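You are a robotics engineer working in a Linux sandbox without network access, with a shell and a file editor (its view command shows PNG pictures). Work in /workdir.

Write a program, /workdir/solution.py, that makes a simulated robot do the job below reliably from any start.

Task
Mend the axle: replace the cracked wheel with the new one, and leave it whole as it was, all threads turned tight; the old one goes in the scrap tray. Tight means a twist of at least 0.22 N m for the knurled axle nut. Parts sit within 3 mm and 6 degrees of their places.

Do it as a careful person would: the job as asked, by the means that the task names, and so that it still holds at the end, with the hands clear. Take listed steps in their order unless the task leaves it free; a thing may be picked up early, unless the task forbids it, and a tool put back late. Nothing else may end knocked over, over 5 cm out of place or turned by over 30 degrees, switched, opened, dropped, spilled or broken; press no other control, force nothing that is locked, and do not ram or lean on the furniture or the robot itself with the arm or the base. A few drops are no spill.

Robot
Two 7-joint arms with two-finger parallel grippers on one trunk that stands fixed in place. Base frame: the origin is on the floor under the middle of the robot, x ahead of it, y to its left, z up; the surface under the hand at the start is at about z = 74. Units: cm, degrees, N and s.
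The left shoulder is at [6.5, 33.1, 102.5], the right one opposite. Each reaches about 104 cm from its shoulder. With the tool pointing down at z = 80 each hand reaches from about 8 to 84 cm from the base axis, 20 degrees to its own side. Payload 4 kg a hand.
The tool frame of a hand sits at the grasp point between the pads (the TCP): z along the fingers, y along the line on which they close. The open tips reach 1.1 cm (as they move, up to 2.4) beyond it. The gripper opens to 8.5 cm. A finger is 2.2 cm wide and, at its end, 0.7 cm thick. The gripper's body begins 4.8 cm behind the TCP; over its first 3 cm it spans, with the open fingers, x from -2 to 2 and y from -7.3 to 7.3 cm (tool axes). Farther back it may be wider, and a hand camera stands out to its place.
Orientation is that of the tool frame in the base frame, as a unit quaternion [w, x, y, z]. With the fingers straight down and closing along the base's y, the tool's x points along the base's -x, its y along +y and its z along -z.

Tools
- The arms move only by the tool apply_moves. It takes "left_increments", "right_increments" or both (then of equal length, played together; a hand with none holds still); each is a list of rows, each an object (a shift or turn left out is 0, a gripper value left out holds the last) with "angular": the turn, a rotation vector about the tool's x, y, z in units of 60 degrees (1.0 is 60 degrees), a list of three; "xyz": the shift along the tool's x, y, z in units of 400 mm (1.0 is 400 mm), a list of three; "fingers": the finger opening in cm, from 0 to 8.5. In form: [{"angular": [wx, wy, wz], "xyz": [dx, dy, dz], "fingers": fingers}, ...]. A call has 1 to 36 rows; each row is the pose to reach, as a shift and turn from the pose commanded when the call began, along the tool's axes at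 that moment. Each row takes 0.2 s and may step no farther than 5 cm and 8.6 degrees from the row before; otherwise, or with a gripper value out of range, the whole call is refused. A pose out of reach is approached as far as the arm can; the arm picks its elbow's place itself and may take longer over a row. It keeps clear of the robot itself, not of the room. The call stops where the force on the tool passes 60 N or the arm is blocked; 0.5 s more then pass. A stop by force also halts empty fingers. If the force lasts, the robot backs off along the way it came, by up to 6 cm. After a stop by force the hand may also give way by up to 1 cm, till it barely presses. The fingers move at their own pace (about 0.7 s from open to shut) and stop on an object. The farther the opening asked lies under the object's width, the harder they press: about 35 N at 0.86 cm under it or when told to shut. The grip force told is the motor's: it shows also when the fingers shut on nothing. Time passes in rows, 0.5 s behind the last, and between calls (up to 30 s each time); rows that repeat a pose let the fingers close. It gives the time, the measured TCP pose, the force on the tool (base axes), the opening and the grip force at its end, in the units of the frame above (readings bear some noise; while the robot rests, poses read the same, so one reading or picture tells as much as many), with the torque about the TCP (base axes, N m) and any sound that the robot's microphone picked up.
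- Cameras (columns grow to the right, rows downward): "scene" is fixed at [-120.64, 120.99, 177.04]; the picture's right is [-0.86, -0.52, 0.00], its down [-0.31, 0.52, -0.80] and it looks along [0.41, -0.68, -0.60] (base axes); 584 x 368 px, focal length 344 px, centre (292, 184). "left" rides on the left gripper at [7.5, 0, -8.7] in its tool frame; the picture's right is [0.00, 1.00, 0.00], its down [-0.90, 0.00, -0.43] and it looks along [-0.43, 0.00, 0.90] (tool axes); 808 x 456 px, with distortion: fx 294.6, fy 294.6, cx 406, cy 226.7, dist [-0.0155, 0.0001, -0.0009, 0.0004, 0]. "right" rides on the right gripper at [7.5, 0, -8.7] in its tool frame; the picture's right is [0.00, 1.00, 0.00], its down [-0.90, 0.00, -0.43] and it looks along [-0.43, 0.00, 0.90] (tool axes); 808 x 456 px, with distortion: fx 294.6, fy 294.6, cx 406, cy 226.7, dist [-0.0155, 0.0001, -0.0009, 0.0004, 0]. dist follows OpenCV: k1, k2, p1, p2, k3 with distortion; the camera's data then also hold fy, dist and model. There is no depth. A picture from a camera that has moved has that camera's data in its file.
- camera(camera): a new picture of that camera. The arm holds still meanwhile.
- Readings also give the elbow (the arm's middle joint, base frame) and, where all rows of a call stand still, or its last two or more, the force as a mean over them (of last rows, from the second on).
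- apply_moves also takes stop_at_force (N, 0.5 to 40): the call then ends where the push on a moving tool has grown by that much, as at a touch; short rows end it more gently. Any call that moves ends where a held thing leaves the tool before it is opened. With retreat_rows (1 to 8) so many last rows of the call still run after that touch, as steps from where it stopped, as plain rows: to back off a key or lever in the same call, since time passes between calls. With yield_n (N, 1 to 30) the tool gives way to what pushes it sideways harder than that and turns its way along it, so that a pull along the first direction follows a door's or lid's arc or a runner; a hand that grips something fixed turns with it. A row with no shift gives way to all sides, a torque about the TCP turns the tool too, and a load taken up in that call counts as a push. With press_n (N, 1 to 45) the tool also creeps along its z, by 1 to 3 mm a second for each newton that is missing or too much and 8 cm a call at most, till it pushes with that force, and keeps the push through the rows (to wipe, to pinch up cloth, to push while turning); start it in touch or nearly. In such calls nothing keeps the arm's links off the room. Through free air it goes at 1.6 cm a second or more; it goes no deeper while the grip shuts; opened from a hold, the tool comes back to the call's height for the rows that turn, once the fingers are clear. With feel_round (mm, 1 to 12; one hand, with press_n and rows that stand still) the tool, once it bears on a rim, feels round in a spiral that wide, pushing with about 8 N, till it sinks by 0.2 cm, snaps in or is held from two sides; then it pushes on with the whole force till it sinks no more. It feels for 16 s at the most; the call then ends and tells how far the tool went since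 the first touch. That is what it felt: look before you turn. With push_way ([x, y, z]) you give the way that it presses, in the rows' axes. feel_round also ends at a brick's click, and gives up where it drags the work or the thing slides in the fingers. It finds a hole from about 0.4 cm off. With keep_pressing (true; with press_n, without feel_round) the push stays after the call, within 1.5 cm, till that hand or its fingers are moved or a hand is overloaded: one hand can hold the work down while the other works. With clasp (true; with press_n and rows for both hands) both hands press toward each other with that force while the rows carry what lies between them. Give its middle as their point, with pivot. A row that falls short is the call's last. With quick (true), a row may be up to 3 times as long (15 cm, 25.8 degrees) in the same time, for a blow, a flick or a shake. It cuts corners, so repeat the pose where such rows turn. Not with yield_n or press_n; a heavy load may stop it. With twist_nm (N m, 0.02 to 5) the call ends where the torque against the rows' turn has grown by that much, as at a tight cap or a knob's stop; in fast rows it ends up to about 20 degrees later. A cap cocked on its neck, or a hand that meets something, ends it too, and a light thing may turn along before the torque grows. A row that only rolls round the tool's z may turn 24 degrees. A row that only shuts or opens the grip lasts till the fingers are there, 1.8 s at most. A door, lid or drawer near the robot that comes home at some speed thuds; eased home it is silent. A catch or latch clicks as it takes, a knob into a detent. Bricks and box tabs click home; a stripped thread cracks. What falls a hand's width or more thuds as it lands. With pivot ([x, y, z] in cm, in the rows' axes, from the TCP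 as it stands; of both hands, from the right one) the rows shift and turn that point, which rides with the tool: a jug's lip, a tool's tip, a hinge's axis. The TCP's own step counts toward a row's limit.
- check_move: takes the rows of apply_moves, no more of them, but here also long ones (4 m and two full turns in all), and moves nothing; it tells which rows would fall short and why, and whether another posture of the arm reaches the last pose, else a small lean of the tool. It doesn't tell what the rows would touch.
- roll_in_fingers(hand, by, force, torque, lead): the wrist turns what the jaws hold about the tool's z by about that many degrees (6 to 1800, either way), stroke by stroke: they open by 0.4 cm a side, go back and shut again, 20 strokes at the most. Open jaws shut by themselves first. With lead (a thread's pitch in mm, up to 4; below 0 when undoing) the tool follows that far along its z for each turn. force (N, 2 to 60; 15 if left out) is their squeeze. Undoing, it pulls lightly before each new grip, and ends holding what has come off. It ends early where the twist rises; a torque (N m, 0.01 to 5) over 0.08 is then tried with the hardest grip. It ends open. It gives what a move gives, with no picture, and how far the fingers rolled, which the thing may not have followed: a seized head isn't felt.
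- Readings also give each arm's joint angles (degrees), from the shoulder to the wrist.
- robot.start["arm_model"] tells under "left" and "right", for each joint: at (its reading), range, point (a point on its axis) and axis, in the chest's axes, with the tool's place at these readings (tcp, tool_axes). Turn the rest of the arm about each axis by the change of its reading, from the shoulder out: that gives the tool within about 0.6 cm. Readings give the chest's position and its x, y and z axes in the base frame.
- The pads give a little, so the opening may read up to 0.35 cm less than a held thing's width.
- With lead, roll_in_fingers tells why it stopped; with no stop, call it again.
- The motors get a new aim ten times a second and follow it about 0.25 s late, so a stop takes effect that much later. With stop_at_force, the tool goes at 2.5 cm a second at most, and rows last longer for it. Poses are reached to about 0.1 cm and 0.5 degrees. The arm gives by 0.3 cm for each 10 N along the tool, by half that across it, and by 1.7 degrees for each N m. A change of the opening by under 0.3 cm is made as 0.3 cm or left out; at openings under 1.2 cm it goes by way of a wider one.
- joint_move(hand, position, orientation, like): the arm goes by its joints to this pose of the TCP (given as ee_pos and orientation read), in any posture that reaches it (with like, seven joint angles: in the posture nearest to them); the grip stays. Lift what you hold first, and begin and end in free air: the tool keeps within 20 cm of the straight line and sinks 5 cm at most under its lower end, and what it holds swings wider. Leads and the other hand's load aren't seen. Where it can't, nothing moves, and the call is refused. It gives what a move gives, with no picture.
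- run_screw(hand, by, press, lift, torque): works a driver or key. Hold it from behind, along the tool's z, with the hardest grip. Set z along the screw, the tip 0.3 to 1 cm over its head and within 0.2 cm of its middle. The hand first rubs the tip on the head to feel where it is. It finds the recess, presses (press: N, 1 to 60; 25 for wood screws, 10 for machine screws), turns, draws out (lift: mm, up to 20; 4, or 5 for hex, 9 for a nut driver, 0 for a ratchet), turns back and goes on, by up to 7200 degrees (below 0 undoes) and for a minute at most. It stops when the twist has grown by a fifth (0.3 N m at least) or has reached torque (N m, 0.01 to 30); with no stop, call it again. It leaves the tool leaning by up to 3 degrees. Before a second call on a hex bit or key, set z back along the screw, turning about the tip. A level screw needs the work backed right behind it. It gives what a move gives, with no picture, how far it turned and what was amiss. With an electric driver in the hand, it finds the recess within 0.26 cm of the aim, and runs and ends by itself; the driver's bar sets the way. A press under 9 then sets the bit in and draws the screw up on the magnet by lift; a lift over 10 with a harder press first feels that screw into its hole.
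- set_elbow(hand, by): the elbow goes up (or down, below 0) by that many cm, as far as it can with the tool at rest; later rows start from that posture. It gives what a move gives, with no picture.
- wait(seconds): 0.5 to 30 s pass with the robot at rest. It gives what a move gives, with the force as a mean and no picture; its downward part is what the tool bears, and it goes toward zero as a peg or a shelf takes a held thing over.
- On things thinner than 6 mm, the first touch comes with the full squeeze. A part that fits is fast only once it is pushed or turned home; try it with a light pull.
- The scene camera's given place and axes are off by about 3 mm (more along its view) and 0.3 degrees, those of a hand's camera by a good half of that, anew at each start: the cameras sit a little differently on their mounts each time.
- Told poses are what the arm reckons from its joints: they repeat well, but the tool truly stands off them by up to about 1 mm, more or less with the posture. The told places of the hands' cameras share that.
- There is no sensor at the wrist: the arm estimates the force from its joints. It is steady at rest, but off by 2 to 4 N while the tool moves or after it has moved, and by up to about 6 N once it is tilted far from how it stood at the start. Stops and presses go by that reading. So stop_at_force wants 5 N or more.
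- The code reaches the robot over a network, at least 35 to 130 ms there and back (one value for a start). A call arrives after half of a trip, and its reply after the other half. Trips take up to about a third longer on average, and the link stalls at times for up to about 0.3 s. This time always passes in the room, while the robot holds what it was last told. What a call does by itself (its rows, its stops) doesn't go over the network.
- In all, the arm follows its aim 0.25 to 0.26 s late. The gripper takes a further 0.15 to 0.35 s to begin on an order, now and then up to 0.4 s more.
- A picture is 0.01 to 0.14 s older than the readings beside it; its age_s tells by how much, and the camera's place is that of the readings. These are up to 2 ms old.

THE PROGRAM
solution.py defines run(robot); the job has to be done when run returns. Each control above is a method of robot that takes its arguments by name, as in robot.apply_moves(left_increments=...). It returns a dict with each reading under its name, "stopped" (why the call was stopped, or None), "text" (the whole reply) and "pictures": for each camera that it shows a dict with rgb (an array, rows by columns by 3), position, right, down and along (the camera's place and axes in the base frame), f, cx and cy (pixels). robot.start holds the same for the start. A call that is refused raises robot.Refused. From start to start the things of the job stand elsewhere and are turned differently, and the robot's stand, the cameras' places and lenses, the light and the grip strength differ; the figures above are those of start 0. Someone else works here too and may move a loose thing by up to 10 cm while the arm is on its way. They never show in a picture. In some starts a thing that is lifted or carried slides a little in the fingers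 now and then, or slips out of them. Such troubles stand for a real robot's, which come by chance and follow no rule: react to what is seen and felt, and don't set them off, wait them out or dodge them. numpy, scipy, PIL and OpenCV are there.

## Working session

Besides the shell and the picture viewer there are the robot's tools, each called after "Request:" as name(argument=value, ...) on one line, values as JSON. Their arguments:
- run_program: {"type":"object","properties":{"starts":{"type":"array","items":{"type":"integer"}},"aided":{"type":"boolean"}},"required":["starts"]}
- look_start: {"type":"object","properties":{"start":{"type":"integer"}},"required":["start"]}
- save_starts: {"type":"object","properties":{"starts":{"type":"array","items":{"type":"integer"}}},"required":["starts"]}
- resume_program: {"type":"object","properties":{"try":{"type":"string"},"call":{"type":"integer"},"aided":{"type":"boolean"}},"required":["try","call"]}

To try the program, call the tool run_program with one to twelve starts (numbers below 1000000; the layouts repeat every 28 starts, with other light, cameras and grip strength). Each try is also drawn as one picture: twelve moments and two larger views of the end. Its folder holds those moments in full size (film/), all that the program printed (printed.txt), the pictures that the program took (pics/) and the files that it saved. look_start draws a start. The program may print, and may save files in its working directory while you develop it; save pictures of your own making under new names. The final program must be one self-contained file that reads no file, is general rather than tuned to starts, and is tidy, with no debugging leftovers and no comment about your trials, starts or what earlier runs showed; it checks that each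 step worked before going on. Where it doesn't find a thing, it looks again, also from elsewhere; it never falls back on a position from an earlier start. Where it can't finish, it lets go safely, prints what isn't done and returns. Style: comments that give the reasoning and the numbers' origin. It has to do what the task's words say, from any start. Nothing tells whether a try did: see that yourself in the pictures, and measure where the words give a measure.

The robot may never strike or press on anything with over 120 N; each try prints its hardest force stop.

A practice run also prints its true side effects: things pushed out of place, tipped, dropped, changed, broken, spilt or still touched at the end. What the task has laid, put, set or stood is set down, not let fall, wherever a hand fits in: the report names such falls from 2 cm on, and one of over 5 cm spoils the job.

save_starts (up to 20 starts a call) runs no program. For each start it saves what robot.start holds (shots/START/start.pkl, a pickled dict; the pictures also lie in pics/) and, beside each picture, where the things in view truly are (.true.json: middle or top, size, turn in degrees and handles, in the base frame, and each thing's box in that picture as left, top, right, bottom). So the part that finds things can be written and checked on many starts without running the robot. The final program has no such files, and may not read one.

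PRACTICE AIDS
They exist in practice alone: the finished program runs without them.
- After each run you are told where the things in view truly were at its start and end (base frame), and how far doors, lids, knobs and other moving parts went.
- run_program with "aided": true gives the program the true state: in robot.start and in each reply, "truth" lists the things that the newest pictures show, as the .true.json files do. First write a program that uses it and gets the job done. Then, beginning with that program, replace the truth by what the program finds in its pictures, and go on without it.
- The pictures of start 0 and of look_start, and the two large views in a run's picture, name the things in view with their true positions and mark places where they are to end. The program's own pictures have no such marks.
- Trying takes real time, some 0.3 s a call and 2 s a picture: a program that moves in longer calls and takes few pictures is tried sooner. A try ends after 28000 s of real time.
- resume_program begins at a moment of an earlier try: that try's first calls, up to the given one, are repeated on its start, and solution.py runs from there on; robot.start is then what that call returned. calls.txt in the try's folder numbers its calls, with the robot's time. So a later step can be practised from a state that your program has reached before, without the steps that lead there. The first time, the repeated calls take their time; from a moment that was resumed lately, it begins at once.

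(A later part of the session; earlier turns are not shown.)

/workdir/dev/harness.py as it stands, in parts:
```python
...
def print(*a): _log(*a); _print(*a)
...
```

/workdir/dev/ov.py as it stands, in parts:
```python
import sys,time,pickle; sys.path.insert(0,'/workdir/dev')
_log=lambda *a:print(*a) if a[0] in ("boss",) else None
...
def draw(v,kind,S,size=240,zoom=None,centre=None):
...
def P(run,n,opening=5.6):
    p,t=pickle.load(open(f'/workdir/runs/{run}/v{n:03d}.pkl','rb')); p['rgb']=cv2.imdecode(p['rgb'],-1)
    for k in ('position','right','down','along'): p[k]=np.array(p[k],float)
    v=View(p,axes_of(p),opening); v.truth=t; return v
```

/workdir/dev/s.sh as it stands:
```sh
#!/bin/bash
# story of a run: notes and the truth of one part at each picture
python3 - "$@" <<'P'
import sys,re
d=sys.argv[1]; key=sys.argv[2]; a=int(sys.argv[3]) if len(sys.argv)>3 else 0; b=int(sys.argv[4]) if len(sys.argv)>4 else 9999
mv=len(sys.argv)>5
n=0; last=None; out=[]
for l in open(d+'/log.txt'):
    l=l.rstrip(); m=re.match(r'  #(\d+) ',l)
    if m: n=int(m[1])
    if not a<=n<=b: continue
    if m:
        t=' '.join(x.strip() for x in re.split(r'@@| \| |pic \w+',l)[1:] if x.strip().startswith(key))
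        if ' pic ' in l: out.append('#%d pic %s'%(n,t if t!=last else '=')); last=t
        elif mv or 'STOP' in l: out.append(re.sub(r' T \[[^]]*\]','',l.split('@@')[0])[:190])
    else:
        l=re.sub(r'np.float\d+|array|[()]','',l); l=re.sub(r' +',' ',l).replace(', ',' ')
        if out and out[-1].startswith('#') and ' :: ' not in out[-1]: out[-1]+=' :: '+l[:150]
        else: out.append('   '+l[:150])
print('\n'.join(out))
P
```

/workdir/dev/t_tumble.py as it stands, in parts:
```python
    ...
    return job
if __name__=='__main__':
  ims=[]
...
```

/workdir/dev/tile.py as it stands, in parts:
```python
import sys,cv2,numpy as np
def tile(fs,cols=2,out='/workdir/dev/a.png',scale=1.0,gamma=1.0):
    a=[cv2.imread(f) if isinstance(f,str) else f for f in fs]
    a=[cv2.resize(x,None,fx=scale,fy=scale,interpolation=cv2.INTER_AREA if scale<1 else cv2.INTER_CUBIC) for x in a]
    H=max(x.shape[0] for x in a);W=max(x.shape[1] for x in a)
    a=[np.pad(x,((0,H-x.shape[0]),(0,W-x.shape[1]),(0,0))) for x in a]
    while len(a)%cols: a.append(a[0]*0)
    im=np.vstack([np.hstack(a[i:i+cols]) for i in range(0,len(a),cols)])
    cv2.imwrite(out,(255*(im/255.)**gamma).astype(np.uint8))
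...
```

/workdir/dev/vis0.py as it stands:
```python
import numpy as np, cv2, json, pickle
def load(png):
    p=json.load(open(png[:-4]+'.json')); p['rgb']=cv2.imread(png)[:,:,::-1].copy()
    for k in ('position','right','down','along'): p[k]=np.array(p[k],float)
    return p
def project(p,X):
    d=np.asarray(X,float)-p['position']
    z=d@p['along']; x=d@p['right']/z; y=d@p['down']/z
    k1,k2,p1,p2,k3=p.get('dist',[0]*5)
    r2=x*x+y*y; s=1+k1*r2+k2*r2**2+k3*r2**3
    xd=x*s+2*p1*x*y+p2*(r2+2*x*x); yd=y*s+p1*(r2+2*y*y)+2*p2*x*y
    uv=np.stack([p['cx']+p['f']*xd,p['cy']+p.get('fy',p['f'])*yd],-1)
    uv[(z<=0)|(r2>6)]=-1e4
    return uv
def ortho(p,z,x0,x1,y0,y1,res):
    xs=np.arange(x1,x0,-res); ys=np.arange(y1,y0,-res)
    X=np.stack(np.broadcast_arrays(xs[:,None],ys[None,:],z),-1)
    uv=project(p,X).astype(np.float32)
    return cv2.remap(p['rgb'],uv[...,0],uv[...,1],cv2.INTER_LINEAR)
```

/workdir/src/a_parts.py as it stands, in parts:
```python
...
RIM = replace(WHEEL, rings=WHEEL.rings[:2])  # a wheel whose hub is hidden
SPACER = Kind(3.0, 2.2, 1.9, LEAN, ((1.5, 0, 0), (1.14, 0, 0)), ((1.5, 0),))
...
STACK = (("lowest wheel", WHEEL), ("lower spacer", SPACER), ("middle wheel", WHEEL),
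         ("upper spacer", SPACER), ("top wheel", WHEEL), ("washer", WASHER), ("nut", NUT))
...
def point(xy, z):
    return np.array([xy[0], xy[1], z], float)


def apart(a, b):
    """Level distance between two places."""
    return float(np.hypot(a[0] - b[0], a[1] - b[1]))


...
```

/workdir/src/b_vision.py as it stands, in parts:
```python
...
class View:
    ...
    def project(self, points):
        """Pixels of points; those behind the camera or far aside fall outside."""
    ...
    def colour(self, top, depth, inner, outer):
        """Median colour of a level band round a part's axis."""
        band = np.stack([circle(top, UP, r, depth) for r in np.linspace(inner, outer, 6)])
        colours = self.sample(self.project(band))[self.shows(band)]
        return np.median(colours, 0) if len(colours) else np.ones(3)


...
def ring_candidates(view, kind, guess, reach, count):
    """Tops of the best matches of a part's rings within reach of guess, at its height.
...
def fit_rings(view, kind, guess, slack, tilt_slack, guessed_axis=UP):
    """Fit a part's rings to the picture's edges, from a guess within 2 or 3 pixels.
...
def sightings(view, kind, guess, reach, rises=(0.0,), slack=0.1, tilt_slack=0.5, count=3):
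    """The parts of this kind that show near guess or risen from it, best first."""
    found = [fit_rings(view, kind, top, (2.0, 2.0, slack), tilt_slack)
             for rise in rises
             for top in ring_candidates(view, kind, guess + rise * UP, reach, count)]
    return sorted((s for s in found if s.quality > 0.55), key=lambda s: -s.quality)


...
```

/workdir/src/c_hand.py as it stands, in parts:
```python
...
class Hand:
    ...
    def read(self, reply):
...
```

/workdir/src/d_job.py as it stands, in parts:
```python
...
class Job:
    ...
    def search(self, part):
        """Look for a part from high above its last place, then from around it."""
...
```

```bash
cd /workdir; dev/s.sh runs/024_start135 nut 50 90 | cut -c1-260; echo; dev/s.sh runs/024_start140 washer 92 150 m | cut -c1-230
```

```text
   DROP nut vert [42.2 20. 84.4]
   nut: it slipped out of the fingers
#60 pic nut [45.0, 19.9, 75.8] t90 :: flat nut [[62.4 25.92 75.6] 0.59 0.0 [62.83 26.87 75.6] 0.56 0.0 [62.9 26.87 75.6] 0.62 0.0 [63.25 26.28 75.6] 0.6 0.0]
   guesses []
   guesses [[60.2 25.4 80.4] [0.3 0.0 1.0] 0.59 [60.1 25.4 80.4] [-0.1 0.2 1.0] 0.58 [59.8 25.3 80.7] [-0.3 -0.4 0.9] 0.54 [60.0 25.4 80.8] [-0.5 0.5 0.7
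#63 pic nut [45.0, 19.9, 75.8] t90 nut [66.0, 63.0, 74.8] t0 :: confirm [60.2 25.4 80.4] [0.26 0. 0.97] 0.59 -> []
#66 pic nut [45.0, 19.9, 75.8] t90 :: flat nut [[45.42 19.81 75.6] 0.67 0.0 [44.98 18.75 75.6] 0.67 0.0 [45.32 20.52 75.6] 0.61 0.0 [45.6 19.77 75.6] 0.71 0.0 [45.1 19.88 75.6] 0.66 0.0 [4
   guesses []
   guesses [[44.1 20.1 76.4] [-0.9 0.0 0.5] 0.37 [44.5 19.9 75.8] [-1.0 0.1 0.0] 0.36 [45.2 19.6 76.0] [-0.1 -0.2 1.0] 0.36 [45.0 19.6 76.4] [-0.7 0.3 0.
#68 pic = :: flat nut [[62.79 25.39 75.6] 0.67 0.0 [62.77 24.37 75.6] 0.62 0.0 [45.77 19.64 75.6] 0.55 0.0 [63.66 25.26 75.6] 0.57 0.0]
   guesses []
   guesses [[60.0 26.8 80.4] [0.1 -0.2 1.0] 0.48 [60.3 26.9 80.4] [0.1 0.2 1.0] 0.41 [44.4 22.1 75.8] [-1.0 -0.0 -0.0] 0.4 [60.5 27.0 80.4] [-0.1 -0.2 1.
#70 pic = :: flat nut [[45.22 19.23 75.6] 0.88 0.0 [55.19 -2.51 75.6] 0.73 0.0 [55.29 6.41 75.6] 0.58 0.0]
   guesses [[45.2 19.2 75.6] [0.0 -0.0 1.0] 0.88]
#73 pic = :: confirm [45.2 19.2 75.6] [ 0. -0. 1.] 0.88 -> [[45.1 20.89 76.4] [-0.75 0.06 0.65] 0.68 [45.1 20.96 76.36] [-0.75 -0.01 0.66] 0.67 [45.12 21.14 76.35]
#77 pic = :: agreed [45.13 20.91 76.34] [-0.75 -0.02 0.66] 0.45 level [45.71 20.91 75.6 ] 0.47
   guesses [[58.5 2.1 95.7] [0.1 0.2 1.0] 0.42 [58.5 2.0 95.7] [0.1 -0.2 1.0] 0.36 [58.7 2.9 96.1] [-0.5 -0.5 0.7] 0.31 [45.2 20.1 76.4] [0.7 0.0 0.7] 0.
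#80 pic = :: flat nut [[62.1 26.85 75.6] 0.66 0.0 [61.15 26.38 75.6] 0.6 0.0 [62.44 26.08 75.6] 0.58 0.0 [61.69 26.97 75.6] 0.57 0.0 [61.7 26.93 75.6] 0.57 0.0 [62
   guesses []
   guesses [[59.8 3.9 93.8] [0.3 -0.7 0.7] 0.4 [59.2 5.4 93.0] [-0.4 0.7 -0.5] 0.38 [61.3 22.6 78.4] [-0.1 -1.0 -0.0] 0.37 [46.1 19.8 75.8] [1.0 0.0 0.0]
#82 pic = :: flat nut [[44.84 21.56 75.6] 0.56 0.0 [45.46 18.85 75.6] 0.56 0.0 [45.49 19.93 75.6] 0.62 0.0]
   guesses []
   guesses [[46.2 19.6 76.0] [-0.3 0.0 1.0] 0.31 [45.8 20.0 76.3] [0.4 0.2 0.9] 0.28 [46.0 19.8 76.4] [-0.4 0.8 0.5] 0.27 [46.1 19.6 76.0] [0.3 0.0 1.0] 
#85 pic = :: flat nut [[54.96 -1.89 75.6] 0.72 0.0 [45.17 19.87 75.6] 0.71 0.0 [45.44 18.91 75.6] 0.64 0.0 [45.2 20.08 75.6] 0.59 0.0]
   guesses []
   guesses [[44.9 19.9 76.0] [0.1 -0.2 1.0] 0.24 [44.0 19.9 76.3] [0.4 -0.3 0.9] 0.24 [44.7 19.8 76.3] [0.4 0.2 0.9] 0.22 [44.6 19.6 76.4] [-0.8 -0.3 0.5
   HALT the nut isn't to be seen

#92 pic  :: flat nut [[36.87 5.84 75.62] 1.0 0.1]
    recovered 92
  #93 t268 l n2  [36.92, 5.88, 81.61] F [-3.0, -0.6, 2.5] w 5.17 g 0.0 J [32, 33, -12, 111, 11, 36, -10]  
#94 pic = :: flat nut [[36.85 5.85 75.62] 1.0 0.1]
  #95 t270 l n7  [36.84, 5.84, 100.18] F [-1.2, -0.6, 1.9] w 5.17 g 0.1 J [28, 17, -16, 95, 5, 67, -4]  
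  #96 t273 l n10  [60.04, 16.84, 99.08] F [-1.1, 0.0, 1.6] w 4.75 g 0.0 J [13, 37, -5, 62, 3, 79, -1]  
#97 pic washer [60.0, 17.0, 93.4] t0 :: axle fits [[0.01 0.01 0.13] 0.91 [0.02 0.01 0.14] 0.89 [0.02 -0.01 0.2] 0.87 [-0.01 -0.01 0.43] 0.55]
   on axle washer [59.94 16.9  93.83] 0.91 0.6
  #98 t276 l n8 {'stop_at_force': 8.0} [59.92, 16.89, 95.64] F [-1.9, -1.2, 2.5] w 4.75 g 0.0 J [13, 38, -5, 67, 3, 73, -1]  
  #99 t276 l n2  [59.91, 16.89, 95.65] F [-1.7, -1.3, 2.5] w 4.75 g 0.0 J [13, 38, -5, 67, 3, 73, -1]  
  #100 t278 l n2  [59.92, 16.86, 95.53] F [-2.0, -1.8, 3.6] w 4.75 g 0.1 J [13, 38, -5, 67, 3, 73, -1]  
  #101 t279 l n1  [59.92, 16.88, 95.61] F [-1.4, -1.3, 5.3] w 3.17 g 40.9 J [13, 38, -5, 67, 3, 73, -1]  
  #102 t281 l n8 {'stop_at_force': 15.0} [59.97, 16.93, 99.09] F [-1.8, -0.9, 0.8] w 3.17 g 40.9 J [13, 37, -5, 63, 3, 79, -1]  
  #103 t284 l n9  [37.06, 19.7, 99.18] F [-1.9, -1.6, 1.6] w 3.17 g 40.8 J [15, 12, -9, 103, 2, 70, -2]  
  #104 t286 l n7  [51.5, 17.93, 99.14] F [-1.3, -0.8, 1.0] w 5.83 g 0.0 J [14, 30, -7, 75, 4, 80, 1]  heard: thud 
   DROP washer path [51.3 18. 97.3]
  #105 t287 l n1  [51.46, 17.9, 99.15] F [-2.1, -1.3, 0.7] w 0.0 g 30.6 J [14, 30, -7, 75, 4, 80, 1]  
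   washer: it slipped out of the fingers
  #106 t289 l n1  [51.46, 17.9, 99.15] F [-2.0, -1.2, 0.8] w 4.81 g 0.0 J [14, 30, -7, 75, 4, 80, 1]  
  #107 t290 l n2  [51.46, 17.92, 100.15] F [-0.9, -0.7, 0.9] w 4.81 g 0.0 J [14, 30, -7, 74, 3, 82, 1]  
  #108 t291 l n4  [59.96, 16.84, 99.12] F [-2.2, -1.3, 1.4] w 4.81 g 0.0 J [14, 37, -5, 63, 3, 79, -1]  
#109 pic  :: axle fits [[-0.0 0.01 -0.07] 0.77 [-0.0 0.01 0.28] 0.66 [0.0 0.02 0.32] 0.65 [-0.02 0.0 0.47] 0.61]
   on axle washer [59.92 16.91 93.63] 0.77 0.4
  #110 t292 l n2  [59.93, 16.86, 100.17] F [-2.1, 0.6, 0.7] w 4.81 g 0.1 J [14, 37, -5, 62, 3, 80, -1]  
  #111 t294 l n3  [59.97, 16.78, 106.04] F [-1.8, 0.0, 0.6] w 4.81 g 0.0 J [14, 36, -5, 52, 3, 91, -1]  
  #112 t296 l n0 {'hand': 'left'} [44.0, 52.02, 107.98] F [-1.5, -1.3, 3.2] w 4.81 g 0.0 J [-18, 15, 11, 82, -3, 82, 5]  
  #113 t299 l n14  [60.01, 16.84, 99.02] F [-1.5, -0.2, 2.1] w 4.81 g 0.1 J [14, 37, -4, 63, 3, 79, -2]  
#114 pic = :: axle fits [[-0.01 -0.01 -0.06] 0.78 [-0.03 0.01 0.42] 0.78 [-0.02 0.02 0.34] 0.77 [-0.0 0.02 0.29] 0.7]
   on axle washer [59.91 16.89 93.64] 0.78 0.6
  #115 t302 l n7 {'stop_at_force': 8.0} [59.89, 16.95, 95.63] F [-1.6, -1.0, 3.1] w 4.81 g 0.0 J [14, 38, -4, 68, 3, 73, -2]  
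  #116 t303 l n2  [59.88, 16.94, 95.63] F [-1.6, -1.0, 3.1] w 4.81 g 0.0 J [14, 38, -4, 68, 3, 73, -2]  
  #117 t304 l n2  [59.98, 16.81, 95.54] F [-0.8, 0.2, 1.7] w 4.81 g 0.0 J [14, 38, -4, 67, 3, 73, -2]  
  #118 t305 l n1  [60.02, 16.89, 95.69] F [0.4, -0.2, 4.3] w 0.92 g 41.0 J [14, 38, -4, 67, 3, 73, -1]  
  #119 t306 l n1  [59.96, 16.88, 95.53] F [-1.6, -0.7, 2.2] w 4.81 g 0.0 J [14, 38, -4, 68, 3, 73, -1]  
  #120 t307 l n1 {'stop_at_force': 8.0} [59.93, 16.86, 95.46] F [-1.5, -0.5, 1.6] w 4.81 g 0.0 J [14, 38, -4, 68, 3, 73, -1]  
  #121 t309 l n1  [60.01, 16.92, 95.71] F [-1.0, -0.1, 5.5] w 0.92 g 40.8 J [14, 38, -4, 67, 3, 73, -1]  
  #122 t310 l n1  [60.01, 16.93, 95.71] F [-1.7, -0.6, 1.4] w 4.81 g 0.1 J [14, 38, -4, 67, 3, 73, -1]  
  #123 t311 l n1 {'stop_at_force': 8.0} [59.82, 16.77, 95.1] F [-0.9, 0.5, 3.4] w 4.81 g 0.1 J [14, 38, -4, 68, 3, 72, -2]  
  #124 t312 l n2  [59.94, 16.99, 95.31] F [-2.1, -0.6, 2.1] w 4.81 g 0.0 J [14, 38, -4, 68, 3, 73, -1]  
  #125 t313 l n2  [59.92, 16.87, 95.32] F [-1.2, -0.3, 2.0] w 4.81 g 0.0 J [14, 38, -4, 68, 3, 73, -1]  
  #126 t315 l n1  [60.0, 16.91, 95.7] F [-2.4, 0.2, 6.5] w 0.92 g 40.9 J [14, 38, -4, 68, 3, 73, -1]  
  #127 t317 l n1  [60.0, 16.91, 95.7] F [-1.7, -0.4, 1.3] w 4.81 g 0.1 J [14, 38, -4, 68, 3, 73, -1]  
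   washer: the fingers missed it
  #128 t318 l n1  [60.0, 16.91, 95.71] F [-1.7, -0.4, 1.2] w 4.81 g 0.1 J [14, 38, -4, 68, 3, 73, -1]  
  #129 t319 l n3  [59.9, 16.81, 99.74] F [-0.8, 0.4, 1.9] w 4.81 g 0.1 J [14, 37, -4, 62, 2, 80, -1]  
  #130 t320 l n2  [59.97, 16.9, 99.2] F [-0.1, -0.4, 1.2] w 4.81 g 0.1 J [14, 37, -4, 63, 2, 79, -1]  
#131 pic = :: axle fits [[-0.01 -0.01 -0.07] 0.8 [0.01 -0.01 0.25] 0.72 [-0.02 0.01 0.34] 0.69 [-0.02 0.01 0.49] 0.66]
   on axle washer [59.92 16.89 93.63] 0.8 0.3
  #132 t322 l n8 {'stop_at_force': 8.0} [59.98, 16.89, 95.55] F [-0.8, -1.7, 2.5] w 4.81 g 0.1 J [14, 38, -4, 67, 3, 73, -1]  
  #133 t324 l n1  [60.01, 16.9, 95.72] F [0.7, -0.7, 3.3] w 0.92 g 41.0 J [14, 38, -4, 67, 3, 73, -1]  
  #134 t325 l n1  [59.99, 16.9, 95.58] F [1.1, -1.3, 3.0] w 4.81 g 0.0 J [14, 38, -4, 68, 3, 73, -1]  
  #135 t326 l n1 {'stop_at_force': 8.0} [59.89, 16.93, 95.51] F [0.8, 0.9, 2.5] w 4.81 g 0.1 J [14, 38, -4, 68, 3, 73, -1]  
  #136 t327 l n2  [59.84, 16.83, 95.36] F [-0.2, -0.2, 2.2] w 4.81 g 0.0 J [14, 38, -4, 68, 3, 73, -1]  
  #137 t328 l n2  [59.98, 16.92, 95.5] F [-1.6, -0.5, 2.2] w 4.81 g 0.0 J [14, 38, -4, 68, 3, 73, -1]  
  #138 t330 l n1  [60.0, 16.88, 95.69] F [-1.3, -1.1, 2.1] w 0.92 g 40.4 J [14, 38, -4, 68, 3, 73, -1] STOP stopped in row 1 (left hand): the held thing left the tool; the commanded pose is 
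  #139 t332 l n1  [60.0, 16.88, 95.69] F [-1.3, -0.7, 1.6] w 4.81 g 0.2 J [14, 38, -4, 68, 3, 73, -1]  
  #140 t332 l n1 {'stop_at_force': 8.0} [59.91, 16.92, 95.34] F [-2.0, -0.9, 3.2] w 4.81 g 0.1 J [14, 38, -4, 68, 3, 72, -1]  
  #141 t334 l n1  [59.97, 16.91, 95.71] F [-1.5, -1.3, 8.2] w 0.92 g 41.0 J [14, 38, -4, 68, 3, 72, -1]  
  #142 t336 l n1  [59.97, 16.91, 95.71] F [-0.7, -1.3, 2.0] w 4.81 g 0.1 J [14, 38, -4, 68, 3, 72, -1]  
   washer: the fingers missed it
  #143 t337 l n1  [59.97, 16.91, 95.72] F [-0.6, -1.3, 2.0] w 4.81 g 0.0 J [14, 38, -4, 68, 3, 72, -1]  
  #144 t338 l n3  [59.98, 16.93, 99.72] F [0.2, 0.0, 0.9] w 4.81 g 0.1 J [14, 37, -4, 63, 2, 79, -1]  
  #145 t339 l n2  [59.94, 16.81, 99.26] F [-1.2, -0.4, 1.4] w 4.81 g 0.1 J [14, 37, -4, 63, 2, 78, -1]  
#146 pic = :: axle fits [[-0.02 -0.02 -0.01] 0.76 [0.01 0.01 0.26] 0.73 [-0.01 0.02 0.32] 0.68 [-0.02 0.01 0.49] 0.6]
   on axle washer [59.91 16.87 93.69] 0.76 0.3
  #147 t342 l n8 {'stop_at_force': 8.0} [59.84, 16.91, 95.51] F [-0.5, 0.6, 1.3] w 4.81 g 0.0 J [14, 38, -4, 68, 3, 73, -1]  
  #148 t343 l n2  [59.94, 16.91, 95.55] F [-0.2, -0.1, 3.2] w 4.81 g 0.1 J [14, 38, -4, 68, 3, 73, -1]  
  #149 t345 l n1  [59.96, 16.92, 95.7] F [-0.5, -1.0, 4.4] w 0.92 g 40.6 J [14, 38, -4, 68, 3, 73, -1]  
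  #150 t346 l n1  [59.95, 16.91, 95.59] F [-0.4, -0.6, 3.2] w 4.81 g 0.1 J [14, 38, -4, 68, 3, 73, -1]  
```

```bash
cd /workdir; python3 - <<'E'
import re,glob,numpy as np
for d in sorted(glob.glob('/workdir/runs/0[12]*')):
    try: L=open(d+'/log.txt').read().split('\n')
    except: continue
    ax=None
    for l in L:
        m=re.search(r'wheel \[([-\d.]+), ([-\d.]+), 77.8\]',l)
        if m: ax=np.array([float(m[1]),float(m[2])]); break
    for i,l in enumerate(L):
        if 'left the tool' in l and not any('DROP' in x for x in L[max(0,i-3):i+3]):
            m=re.match(r'  #(\d+) t(\d+) (\w) n(\d+) (\{.*?\})? *\[([-\d., ]+)\]',l)
            pos=np.array(eval(m[6])); row=re.search(r'in row (\d+)',l)[1]
            note=[x for x in L[i:i+4] if 'slip' in x or 'lost' in x]
            name=note[0].split(':')[0] if note else '?'
            key=name.split()[-1]
            if name=='middle wheel': key='CR'
            land=''
            for x in L[i+1:i+30]:
                if ' pic ' in x:
                    c=[t for t in re.findall(key+r' \[([-\d., ]+)\] t(\w+)',x)]
                    c=[(np.round(np.array(eval(a))-[*ax,74],1).tolist(),t) for a,t in c]
                    c=[q for q in c if np.hypot(*q[0][:2])>0.2 and abs(q[0][1])<45]
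                    if c: land=c; break
            print(d[-12:],m[1],name,'row',row,'of',m[4],'slow' if m[5] else '',np.round(pos-[*ax,74],1),land)
E
```

```text
/015_start18 81 top wheel row 9 of 16 slow [-0.5  0.  24.8] [([-9.2, 17.8, 2.2], '0')]
/015_start24 79 top wheel row 8 of 8  [ -7.5 -18.8   8.1] [([-9.7, 18.3, 2.2], '0'), ([-6.9, -18.1, 2.2], '0')]
/015_start24 93 upper spacer row 8 of 9  [-23.5 -25.8   7.6] [([-34.6, -29.4, 1.1], '180')]
s/015_start4 95 upper spacer row 6 of 9  [-25.5 -10.6  13. ] [([-24.9, -10.4, 1.1], '0')]
s/015_start9 149 upper spacer row 8 of 10  [-2.1  4.2 28.3] 
/016_start13 49 setback nut it slipped out of the fingers row 8 of 11 slow [-0.  -0.1 24.8] 
s/016_start3 52 setback nut it slipped out of the fingers row 2 of 2  [ 0.  -0.1 28.4] 
s/016_start5 49 setback nut it slipped out of the fingers row 8 of 11 slow [ 0.  -0.  24.6] 
s/021_start1 179 washer row 5 of 10  [-11.1   9.6  25.2] [([-15.2, 13.1, 0.2], '0')]
s/021_start1 228 nut row 6 of 9  [-24.8   5.   17. ] [([-24.7, 5.6, 0.8], '0')]
/021_start24 78 top wheel row 10 of 10  [-17.5 -21.9  28.3] [([-9.7, 18.3, 2.2], '0'), ([-17.1, -22.0, 2.2], '0')]
/021_start24 130 new wheel row 5 of 9  [-10.1  17.9  16.3] [([-9.5, 18.1, 2.2], '0'), ([-17.1, -22.0, 2.2], '0')]
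s/021_start9 198 nut row 6 of 9  [-18.1 -18.   17.9] [([-18.1, -17.4, 0.8], '0')]
s/022_start2 332 nut row 6 of 9  [-14.2 -21.4  18.8] [([-14.5, -21.5, 0.8], '0')]
s/023_start1 82 top wheel row 5 of 16 slow [-0.5  0.  22.9] [([-4.3, 24.9, 2.2], '0')]
s/023_start1 96 top wheel row 10 of 10  [-23.5 -13.7  28.4] [([-4.3, 24.9, 2.2], '0'), ([-24.9, -22.3, 2.2], '0')]
/023_start19 180 washer row 8 of 9  [-25.1   4.   22.3] [([-24.2, 5.7, 0.2], '180')]
s/023_start2 54 nut row 18 of 24  [-15.  -15.   25.3] [([-13.5, -13.2, 0.8], '0')]
s/023_start2 89 top wheel row 6 of 7  [ -6.4 -29.7  14.1] [([3.9, 34.0, 2.2], '0'), ([-7.7, -32.1, 2.2], '0')]
s/023_start9 70 washer row 4 of 7  [-25.    4.1  16.1] [([-24.9, 4.1, 0.2], '0')]
024_start104 90 nut row 3 of 7  [-11.1 -14.8  13.1] [([-11.7, -14.8, 0.8], '180')]Traceback (most recent call last):
  File "<stdin>", line 20, in <module>
    return _compile(pattern, flags).findall(string)
           ~~~~~~~~^^^^^^^^^^^^^^^^
    p = _compiler.compile(pattern, flags)
    p = _parser.parse(p, flags)
    p = _parse_sub(source, state, flags & SRE_FLAG_VERBOSE, 0)
    itemsappend(_parse(source, state, verbose, nested + 1,
                ~~~~~~^^^^^^^^^^^^^^^^^^^^^^^^^^^^^^^^^^^^
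                       not nested and not items))
                       ^^^^^^^^^^^^^^^^^^^^^^^^^
    raise source.error("nothing to repeat",
                       source.tell() - here + len(this))
re.PatternError: nothing to repeat at position 0
```

```bash
cd /workdir; dev/s.sh runs/024_start111 wheel 225 272 | cut -c1-250; dev/s.sh runs/024_start127 spacer 391 490 | cut -c1-250; cat > dev/t_x.py <<'E'
import sys; sys.path.insert(0,'/workdir/dev')
from ov import *
def crop(run,n,c,r,size=230):
    v=P(run,n); c=np.array(c,float); p=v.project(c[None])[0]; d=np.linalg.norm(c-v.origin); half=r/d*295; z=size/half
    M=np.array([[z,0,size-z*p[0]],[0,z,size-z*p[1]]])
    im=cv2.warpAffine(np.ascontiguousarray(v.picture['rgb'][:,:,::-1]),M,(2*size,2*size),flags=cv2.INTER_CUBIC)
    cv2.putText(im,'%s #%d'%(run,n),(2,14),0,0.5,(0,255,0),1); return im
if __name__=='__main__':
    import json
    L=eval(sys.argv[1]); ims=[crop(*a) for a in L]
    while len(ims)%3: ims.append(ims[0]*0)
    cv2.imwrite('dev/a.png',np.vstack([np.hstack(ims[i:i+3]) for i in range(0,len(ims),3)]))
E
cp dev/t_x.py dev/crop.py; ls runs/024_start111 runs/024_start127 | grep v[24]
```

```text
    recovered 225
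#228 pic wheel [60.0, 2.0, 77.8] t0 wheel [59.8, 20.1, 76.2] t0 wheel [41.8, -8.3, 76.2] t0 :: flat top wheel [[41.79 -8.15 78.36] 0.99 0.5]
   DROP top wheel path [ 55. -8.4 101.2]
   top wheel: it slipped out of the fingers
#238 pic wheel [60.0, 2.0, 77.8] t0 wheel [59.8, 20.1, 76.2] t0 wheel [60.7, 1.1, 95.7] t41 :: axle fits [[0.03 -0.01 4.77] 0.32 [0.03 -0.0 5.0] 0.3 [0.03 -0.01 4.6] 0.29 [-0.02 -0.01 3.02] 0.28]
   on axle top wheel None
#242 pic = :: flat top wheel []
   guesses []
   guesses [[62.4 1.7 91.8] [-0.7 0.3 0.7] 0.51 [63.0 2.1 89.7] [-0.3 0.0 1.0] 0.49 [58.2 16.8 82.8] [-0.5 0.0 0.9] 0.48 [67.9 15.5 78.9] [-0.3 0.0 1.0] 
#245 pic = :: confirm [62.4 1.7 91.8] [-0.65 0.27 0.71] 0.51 -> []
#248 pic = :: flat top wheel [[59.94 20.13 78.58] 0.66 0.6]
   guesses []
   guesses [[58.0 18.1 81.0] [0.0 0.0 1.0] 0.38 [56.4 17.3 81.5] [-0.1 -0.2 1.0] 0.34 [55.3 15.1 83.2] [-0.6 -0.8 -0.0] 0.31 [56.3 17.0 82.2] [0.1 0.2 1.
#251 pic = :: flat top wheel [[59.93 19.93 78.41] 0.77 2.1]
   guesses []
   guesses [[58.6 18.7 84.6] [-0.4 0.2 0.9] 0.64 [59.5 18.8 83.3] [0.3 0.0 1.0] 0.63 [58.6 18.3 84.6] [-0.0 -0.5 0.9] 0.61 [57.8 17.7 85.4] [-0.5 -0.5 0.
#253 pic = :: confirm [58.6 18.7 84.6] [-0.43 0.25 0.87] 0.64 -> []
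#257 pic = :: flat top wheel []
   guesses []
   guesses [[69.1 -33.1 81.4] [0.0 0.7 0.7] 0.3 [69.0 -25.3 81.4] [-0.5 0.5 0.7] 0.3 [69.1 -34.4 80.5] [-0.0 -0.5 0.9] 0.29 [69.6 -25.5 80.5] [0.3 0.4 0.
#259 pic = :: flat top wheel []
   guesses []
   guesses [[59.6 5.1 92.1] [0.2 -0.9 0.5] 0.48 [57.5 2.4 89.7] [0.3 0.0 1.0] 0.46 [58.0 0.5 92.1] [0.2 -0.9 0.5] 0.46 [47.5 17.8 78.4] [0.0 0.0 1.0] 0.4
#262 pic = :: confirm [59.6 5.1 92.1] [ 0.15 -0.85 0.5 ] 0.48 -> []
#264 pic = :: flat top wheel [[59.94 20.05 78.56] 0.76 1.1]
   guesses []
   guesses [[57.0 19.7 82.8] [-0.4 0.2 0.9] 0.76 [56.2 18.7 83.6] [-0.5 -0.5 0.7] 0.76 [56.1 19.4 84.0] [-0.9 0.0 0.5] 0.73 [57.7 19.3 81.5] [-0.1 -0.2 1
#266 pic = :: confirm [57. 19.7 82.8] [-0.43 0.25 0.87] 0.76 -> []
#270 pic = :: flat top wheel []
   guesses []
   guesses [[58.0 17.1 81.0] [0.0 0.0 1.0] 0.45 [58.4 -0.9 89.7] [-0.3 0.0 1.0] 0.42 [57.6 -3.0 90.4] [0.1 -0.2 1.0] 0.41 [57.1 15.2 82.2] [-0.3 0.0 1.0]
   HALT the top wheel isn't to be seen
    recovered 391
#394 pic spacer [52.1, 20.9, 75.1] t180 :: flat upper spacer []
#399 pic = :: flat upper spacer [[52.19 20.84 76.2] 1.0 0.0]
   guesses [[52.2 20.8 76.2] [0.0 -0.0 1.0] 1.0]
#402 pic = :: confirm [52.2 20.8 76.2] [ 0. -0. 1.] 1.0 -> [[52.11 20.91 76.2] [0.16 -0.08 0.98] 1.0 [52.1 20.91 76.25] [0.14 0.11 0.98] 1.0 [52.08 20.91 76.27] [-0
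#406 pic = :: agreed [52.09 20.89 76.11] [0.12 0.1 0.99] 0.76 level [52.07 20.86 76.2 ] 0.68
   guesses [[52.2 20.9 76.5] [-0.1 0.2 1.0] 0.88 [52.2 20.9 76.5] [-0.1 -0.2 1.0] 0.86 [52.2 20.9 76.5] [0.3 0.0 1.0] 0.85 [67.4 15.0 80.9] [0.3 0.0 1.0]
#410 pic = :: confirm [52.2 20.9 76.5] [-0.13 0.22 0.97] 0.88 -> [[52.11 20.95 76.08] [-0.21 0.26 0.94] 1.0 [52.11 20.94 76.18] [-0.08 -0.09 0.99] 1.0 [52.12 20.95 
#414 pic spacer [60.0, -3.0, 81.1] t0 spacer [52.1, 20.9, 75.1] t180 :: agreed [52.14 20.92 76.1 ] [-0.04 -0.05 1. ] 0.97 level [52.13 20.94 76.2 ] 0.93
   odd grip left 0.0 [52.13 20.94 76.65] [ 0. 0. -1.] [-0.26 -0.97 0. ] 4.6 0
  #428 t949 l n13 {'stop_at_force': 6.0} [51.93, 21.06, 76.62] F [-0.5, -1.1, 1.9] w 2.96 g 33.6 J [-5, 48, -31, 99, 35, 42, -29] STOP stopped in row 13 (left hand): the force on the tool ch
#435 pic spacer [60.0, -3.0, 81.1] t0 spacer [51.9, 21.1, 75.1] t180 :: flat upper spacer [[51.81 21.07 76.2] 0.71 0.0]
   DROP upper spacer tip [60.3 -3.9 98.9]
   upper spacer: it slipped out of the fingers
#447 pic spacer [60.0, -3.0, 81.1] t0 spacer [63.8, -3.5, 86.3] t90 :: axle fits [[-0.01 -0.0 2.02] 0.55 [0.0 0.0 1.89] 0.54 [0.0 -0.02 1.28] 0.51 [0.01 -0.02 3.18] 0.5]
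   on axle upper spacer None
#449 pic = :: flat upper spacer []
   guesses []
   guesses [[67.6 13.3 80.9] [0.1 -0.2 1.0] 0.79 [67.9 13.6 80.9] [0.1 0.2 1.0] 0.78 [67.7 13.1 80.9] [-0.3 0.0 1.0] 0.74 [68.0 13.1 80.9] [0.3 0.0 1.0] 
#453 pic spacer [63.8, -3.5, 86.3] t90 :: confirm [67.6 13.3 80.9] [ 0.13 -0.22 0.97] 0.79 -> []
#458 pic = :: flat upper spacer []
   guesses []
   guesses [[43.2 8.0 77.2] [-0.2 0.4 0.9] 0.48 [42.9 7.8 77.2] [0.4 0.2 0.9] 0.45 [61.1 -0.1 87.3] [0.1 -0.2 1.0] 0.43 [61.1 -5.9 87.3] [-0.1 0.2 1.0] 0
#462 pic = :: confirm [43.2 8. 77.2] [-0.25 0.43 0.87] 0.48 -> []
#465 pic = :: flat upper spacer [[68.54 15.08 76.2] 0.57 0.0]
   guesses []
   guesses [[67.6 14.3 81.1] [0.3 0.4 0.9] 0.6 [67.5 14.5 81.1] [0.4 -0.3 0.9] 0.59 [44.1 9.6 77.0] [-0.3 0.0 1.0] 0.59 [67.5 14.8 81.1] [0.4 0.2 0.9] 0.
#468 pic = :: flat upper spacer []
   guesses []
   guesses [[44.7 7.8 77.2] [0.4 -0.3 0.9] 0.64 [44.3 7.6 76.7] [0.5 0.0 0.9] 0.55 [44.7 7.7 77.1] [0.3 -0.7 0.7] 0.54 [44.5 7.3 77.1] [0.3 -0.7 0.7] 0.5
#470 pic = :: flat upper spacer []
   guesses []
   guesses [[68.8 13.2 80.9] [0.1 0.2 1.0] 0.74 [68.8 13.2 81.1] [-0.5 0.0 0.9] 0.68 [69.2 13.4 80.9] [-0.1 0.2 1.0] 0.63 [68.7 13.2 81.0] [0.7 0.0 0.7] 
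#474 pic = :: confirm [68.8 13.2 80.9] [0.13 0.22 0.97] 0.74 -> []
#477 pic = :: flat upper spacer [[69.38 14.7 76.2] 0.56 0.0 [69.45 13.84 76.2] 0.56 0.0]
   guesses []
   guesses [[67.2 14.9 80.9] [0.1 0.2 1.0] 0.79 [67.2 14.8 80.9] [0.1 -0.2 1.0] 0.77 [66.8 15.1 80.9] [-0.3 0.0 1.0] 0.75 [66.8 14.6 80.9] [-0.3 0.0 1.0]
#480 pic = :: confirm [67.2 14.9 80.9] [0.13 0.22 0.97] 0.79 -> []
#485 pic = :: flat upper spacer [[69.31 16.52 76.2] 0.64 0.1 [69.76 16.39 76.2] 0.63 0.0 [69.64 16.87 76.2] 0.62 0.0 [69.18 17.19 76.2] 0.62 0.0]
   guesses []
   guesses [[67.0 12.3 80.8] [-0.4 -0.7 0.5] 0.61 [67.0 12.8 80.8] [-0.7 -0.6 0.5] 0.54 [63.6 -3.8 87.3] [0.1 0.2 1.0] 0.54 [67.0 12.7 81.1] [-0.3 -0.4 0
#487 pic = :: confirm [63.6 -3.8 87.3] [0.13 0.22 0.97] 0.54 -> []
   HALT the upper spacer isn't to be seen
v206.pkl
v210.pkl
v213.pkl
v217.pkl
v219.pkl
v222.pkl
v228.pkl
v238.pkl
v242.pkl
v245.pkl
v248.pkl
v251.pkl
v253.pkl
v257.pkl
v259.pkl
v262.pkl
v264.pkl
v266.pkl
v270.pkl
v202.pkl
v223.pkl
v224.pkl
v227.pkl
v240.pkl
v242.pkl
v245.pkl
v251.pkl
v264.pkl
v266.pkl
v269.pkl
v275.pkl
v288.pkl
v290.pkl
v293.pkl
v299.pkl
v402.pkl
v406.pkl
v410.pkl
v414.pkl
v435.pkl
v447.pkl
v449.pkl
v453.pkl
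v458.pkl
v462.pkl
v465.pkl
v468.pkl
v470.pkl
v474.pkl
v477.pkl
v480.pkl
v485.pkl
v487.pkl
```

```bash
cd /workdir; python3 dev/crop.py "[('024_start111',238,(60.7,1.1,95.7),10),('024_start111',245,(60.7,1.1,95.7),12),('024_start104',151,(57.7,-3.6,92.1),7),('024_start127',447,(62,-3.5,86.3),8),('024_start127',487,(62,-3.5,86.3),8),('024_start135',73,(45,19.9,75.8),4)]"
```

```text
(no output)
```

View /workdir/dev/a.png

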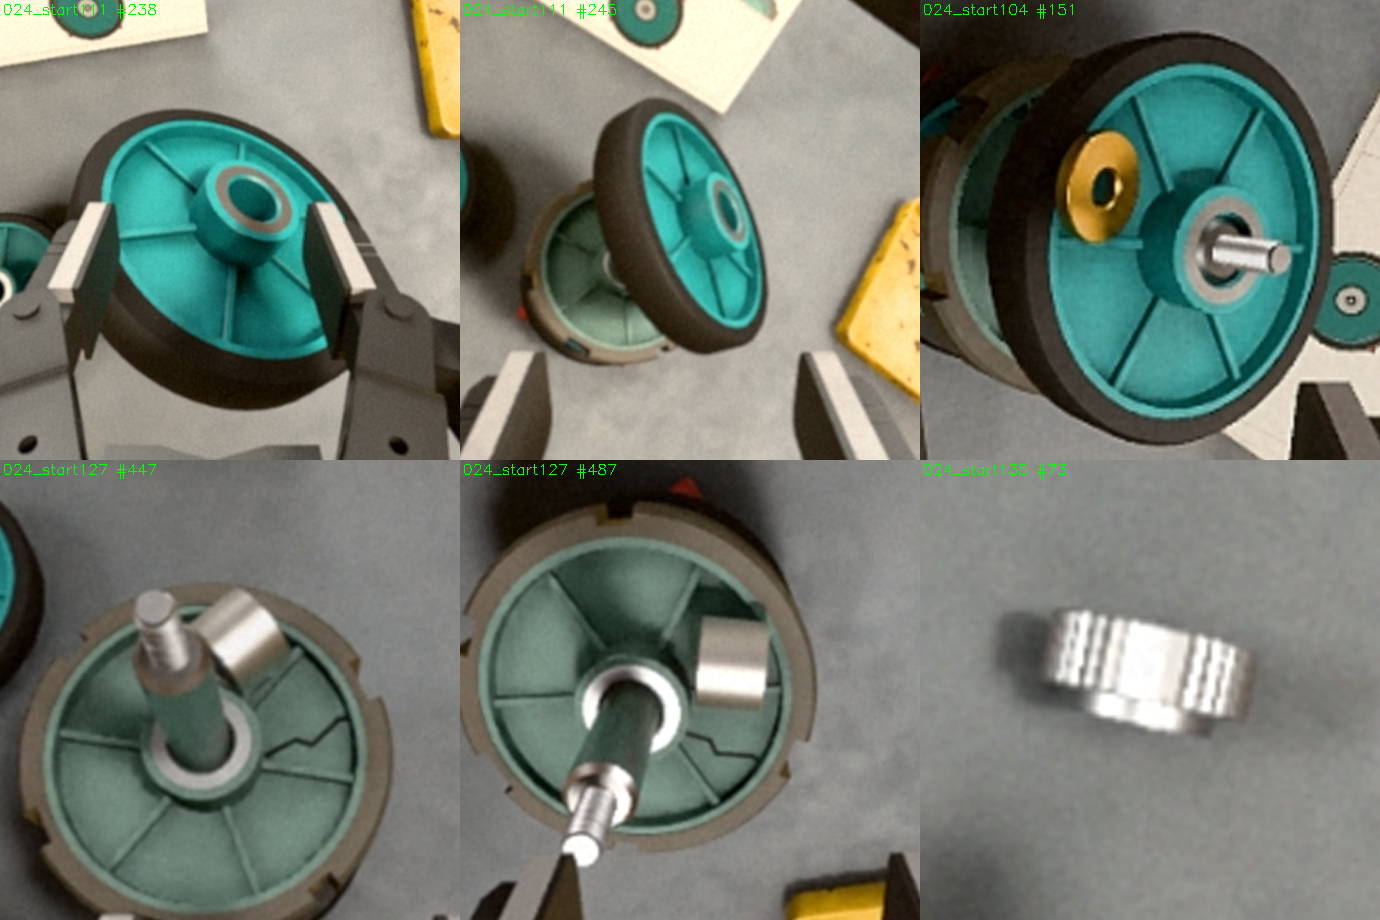

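```bash
cd /workdir; cat > dev/t_x.py <<'E'
import sys,glob,re; sys.path.insert(0,'/workdir/dev')
from ov import *
out=[]
for run in sorted(glob.glob('runs/02[1-4]*')):
  run=run.split('/')[-1]; n=0; L=open(f'/workdir/runs/{run}/log.txt').read().split('\n'); seen=set()
  for i,l in enumerate(L):
    m=re.match(r'  #(\d+) pic',l)
    if m: n=int(m[1])
    if l.startswith('on axle washer') or l.startswith('on axle nut'):
        name=l.split()[2]; kind=dict(STACK)[name]; seat=93.7 if name=='washer' else 95.3
        v=P(run,n,kind.width+1.6); ax=[o for o in v.truth if o['name']=='wheel' and abs(o['centre'][2]-77.8)<.1]
        if not ax: continue
        top=sightings(v,RIM,point(ax[0]['centre'],93.2),2,slack=1)
        if top: v.origin+=point(ax[0]['centre'],93.2)-top[0].top
        there=any(name in o['name'] and apart(o['centre'],ax[0]['centre'])<.3 for o in v.truth)
        if (name,there) in seen: continue
        seen.add((name,there))
        r,g,b=v.colour(point(ax[0]['centre'],seat),0,0.8,1.4)
        out.append((name,there,round(float((r-b)/max(r,b)),2),run[-8:],n,int(r),int(g),int(b)))
for k in [('washer',True),('washer',False),('nut',True),('nut',False)]:
    print(k,sorted(o[2] for o in out if o[:2]==k))
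print([o for o in out if not o[1]])
ims=[]
for run,n in (('024_start127',394),('024_start127',435),('023_start2',116)):
    v=P(run,n,4.6); t=[o for o in v.truth if 'spacer' in o['name'] and o['centre'][2]<76][0]
    S=[fit_rings(v,SPACER,c,(2,2,.05),.5) for c in ring_candidates(v,SPACER,point(t['centre'],76.2),3,3)]
    print([(s.top.round(2),round(s.quality,2)) for s in S]); ims.append(draw(v,SPACER,S,size=230,centre=point(t['centre'],76.2)))
cv2.imwrite('dev/a.png',np.hstack(ims))
E
python3 dev/t_x.py
```

```text
Traceback (most recent call last):
  File "/workdir/dev/t_x.py", line 11, in <module>
    v=P(run,n,kind.width+1.6); ax=[o for o in v.truth if o['name']=='wheel' and abs(o['centre'][2]-77.8)<.1]
  File "/workdir/dev/ov.py", line 31, in P
    p,t=pickle.load(open(f'/workdir/runs/{run}/v{n:03d}.pkl','rb')); p['rgb']=cv2.imdecode(p['rgb'],-1)
                    ~~~~^^^^^^^^^^^^^^^^^^^^^^^^^^^^^^^^^^^^^^^^^^
FileNotFoundError: [Errno 2] No such file or directory: '/workdir/runs/021_start1/v023.pkl'
```

View /workdir/dev/a.png

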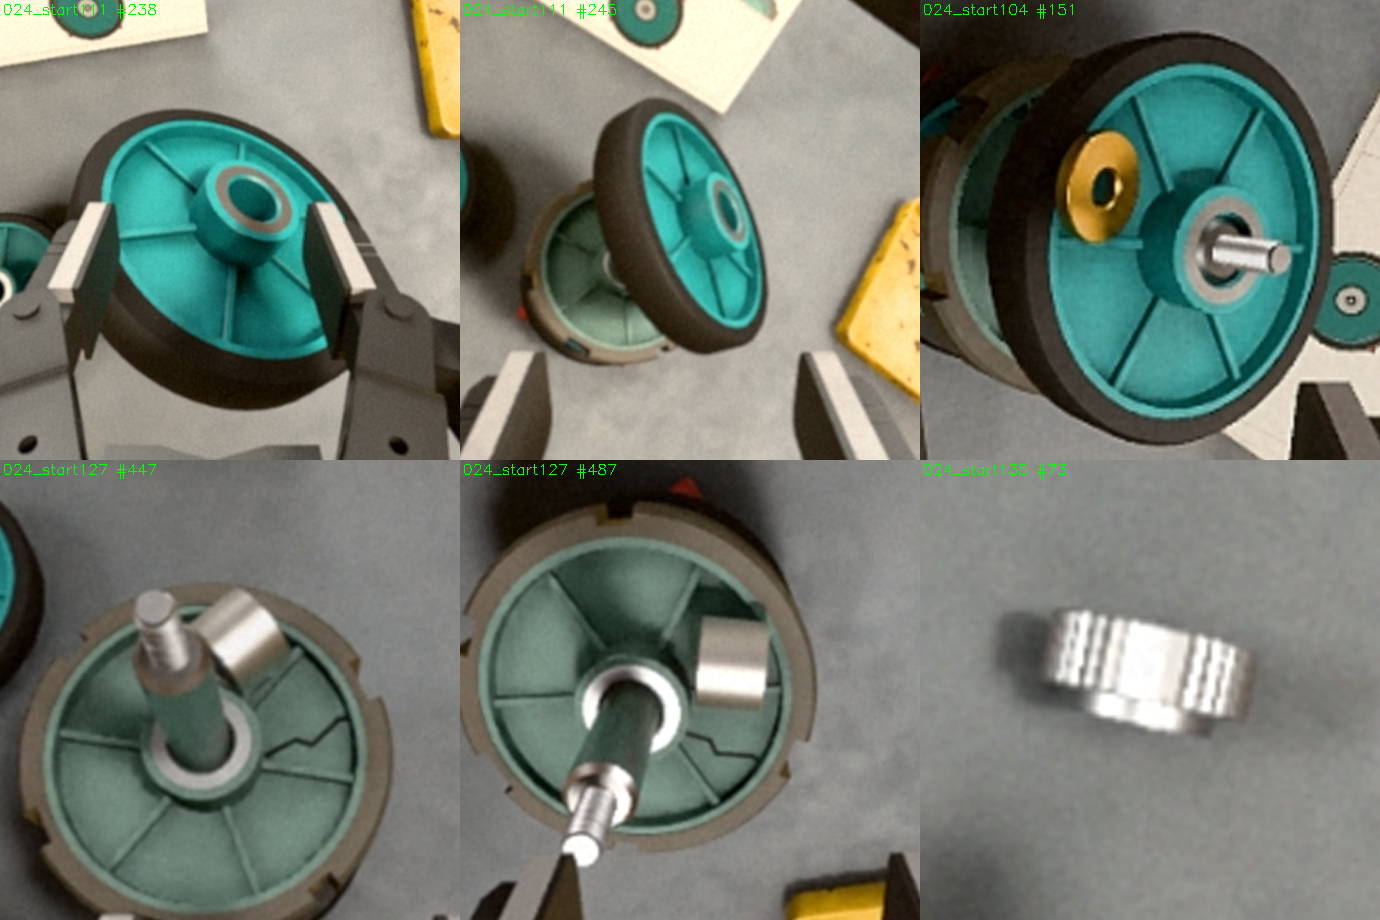

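```bash
cd /workdir; sed -i "s/02\[1-4\]/02[2-4]/; s/        v=P(run,n,kind.width+1.6); ax/        if not glob.glob(f'runs\/{run}\/v{n:03d}.pkl'): continue\n        v=P(run,n,kind.width+1.6); ax/" dev/t_x.py; python3 dev/t_x.py
```

```text
('washer', True) [0.45, 0.46, 0.51, 0.56, 0.56, 0.59, 0.61, 0.72, 0.83, 0.87, 0.87, 0.91, 0.94]
('washer', False) [-0.0, 0.01, 0.08]
('nut', True) [-0.08, -0.03, -0.03, 0.0, 0.03, 0.03, 0.04, 0.05, 0.09, 0.11, 0.14, 0.15, 0.17, 0.18, 0.18, 0.19]
('nut', False) [-0.17, -0.16, -0.14, -0.1, -0.07, 0.06, 0.11]
[('nut', False, -0.07, '_start14', 106, 67, 97, 72), ('nut', False, -0.14, '2_start2', 290, 143, 191, 167), ('nut', False, -0.16, '_start21', 61, 108, 163, 129), ('nut', False, -0.1, '2_start7', 61, 65, 95, 72), ('nut', False, 0.06, 'start111', 62, 106, 128, 99), ('nut', False, -0.17, 'start118', 62, 156, 211, 188), ('washer', False, 0.01, 'start118', 95, 208, 210, 206), ('washer', False, -0.0, 'start127', 120, 173, 176, 173), ('nut', False, 0.11, 'start140', 60, 66, 76, 58), ('washer', False, 0.08, 'start140', 109, 54, 53, 49)]
[(array([51.96, 20.89, 76.19]), 0.61), (array([52.22, 20.58, 76.2 ]), 0.52), (array([52.44, 20.92, 76.2 ]), 0.46)]
[(array([51.73, 21.11, 76.2 ]), 0.71), (array([51.95, 21.55, 76.2 ]), 0.39), (array([52.16, 20.9 , 76.2 ]), 0.46)]
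[(array([42.31,  2.32, 76.2 ]), 0.8), (array([42.5 ,  2.82, 76.2 ]), 0.39), (array([42.01,  2.81, 76.21]), 0.36)]
```

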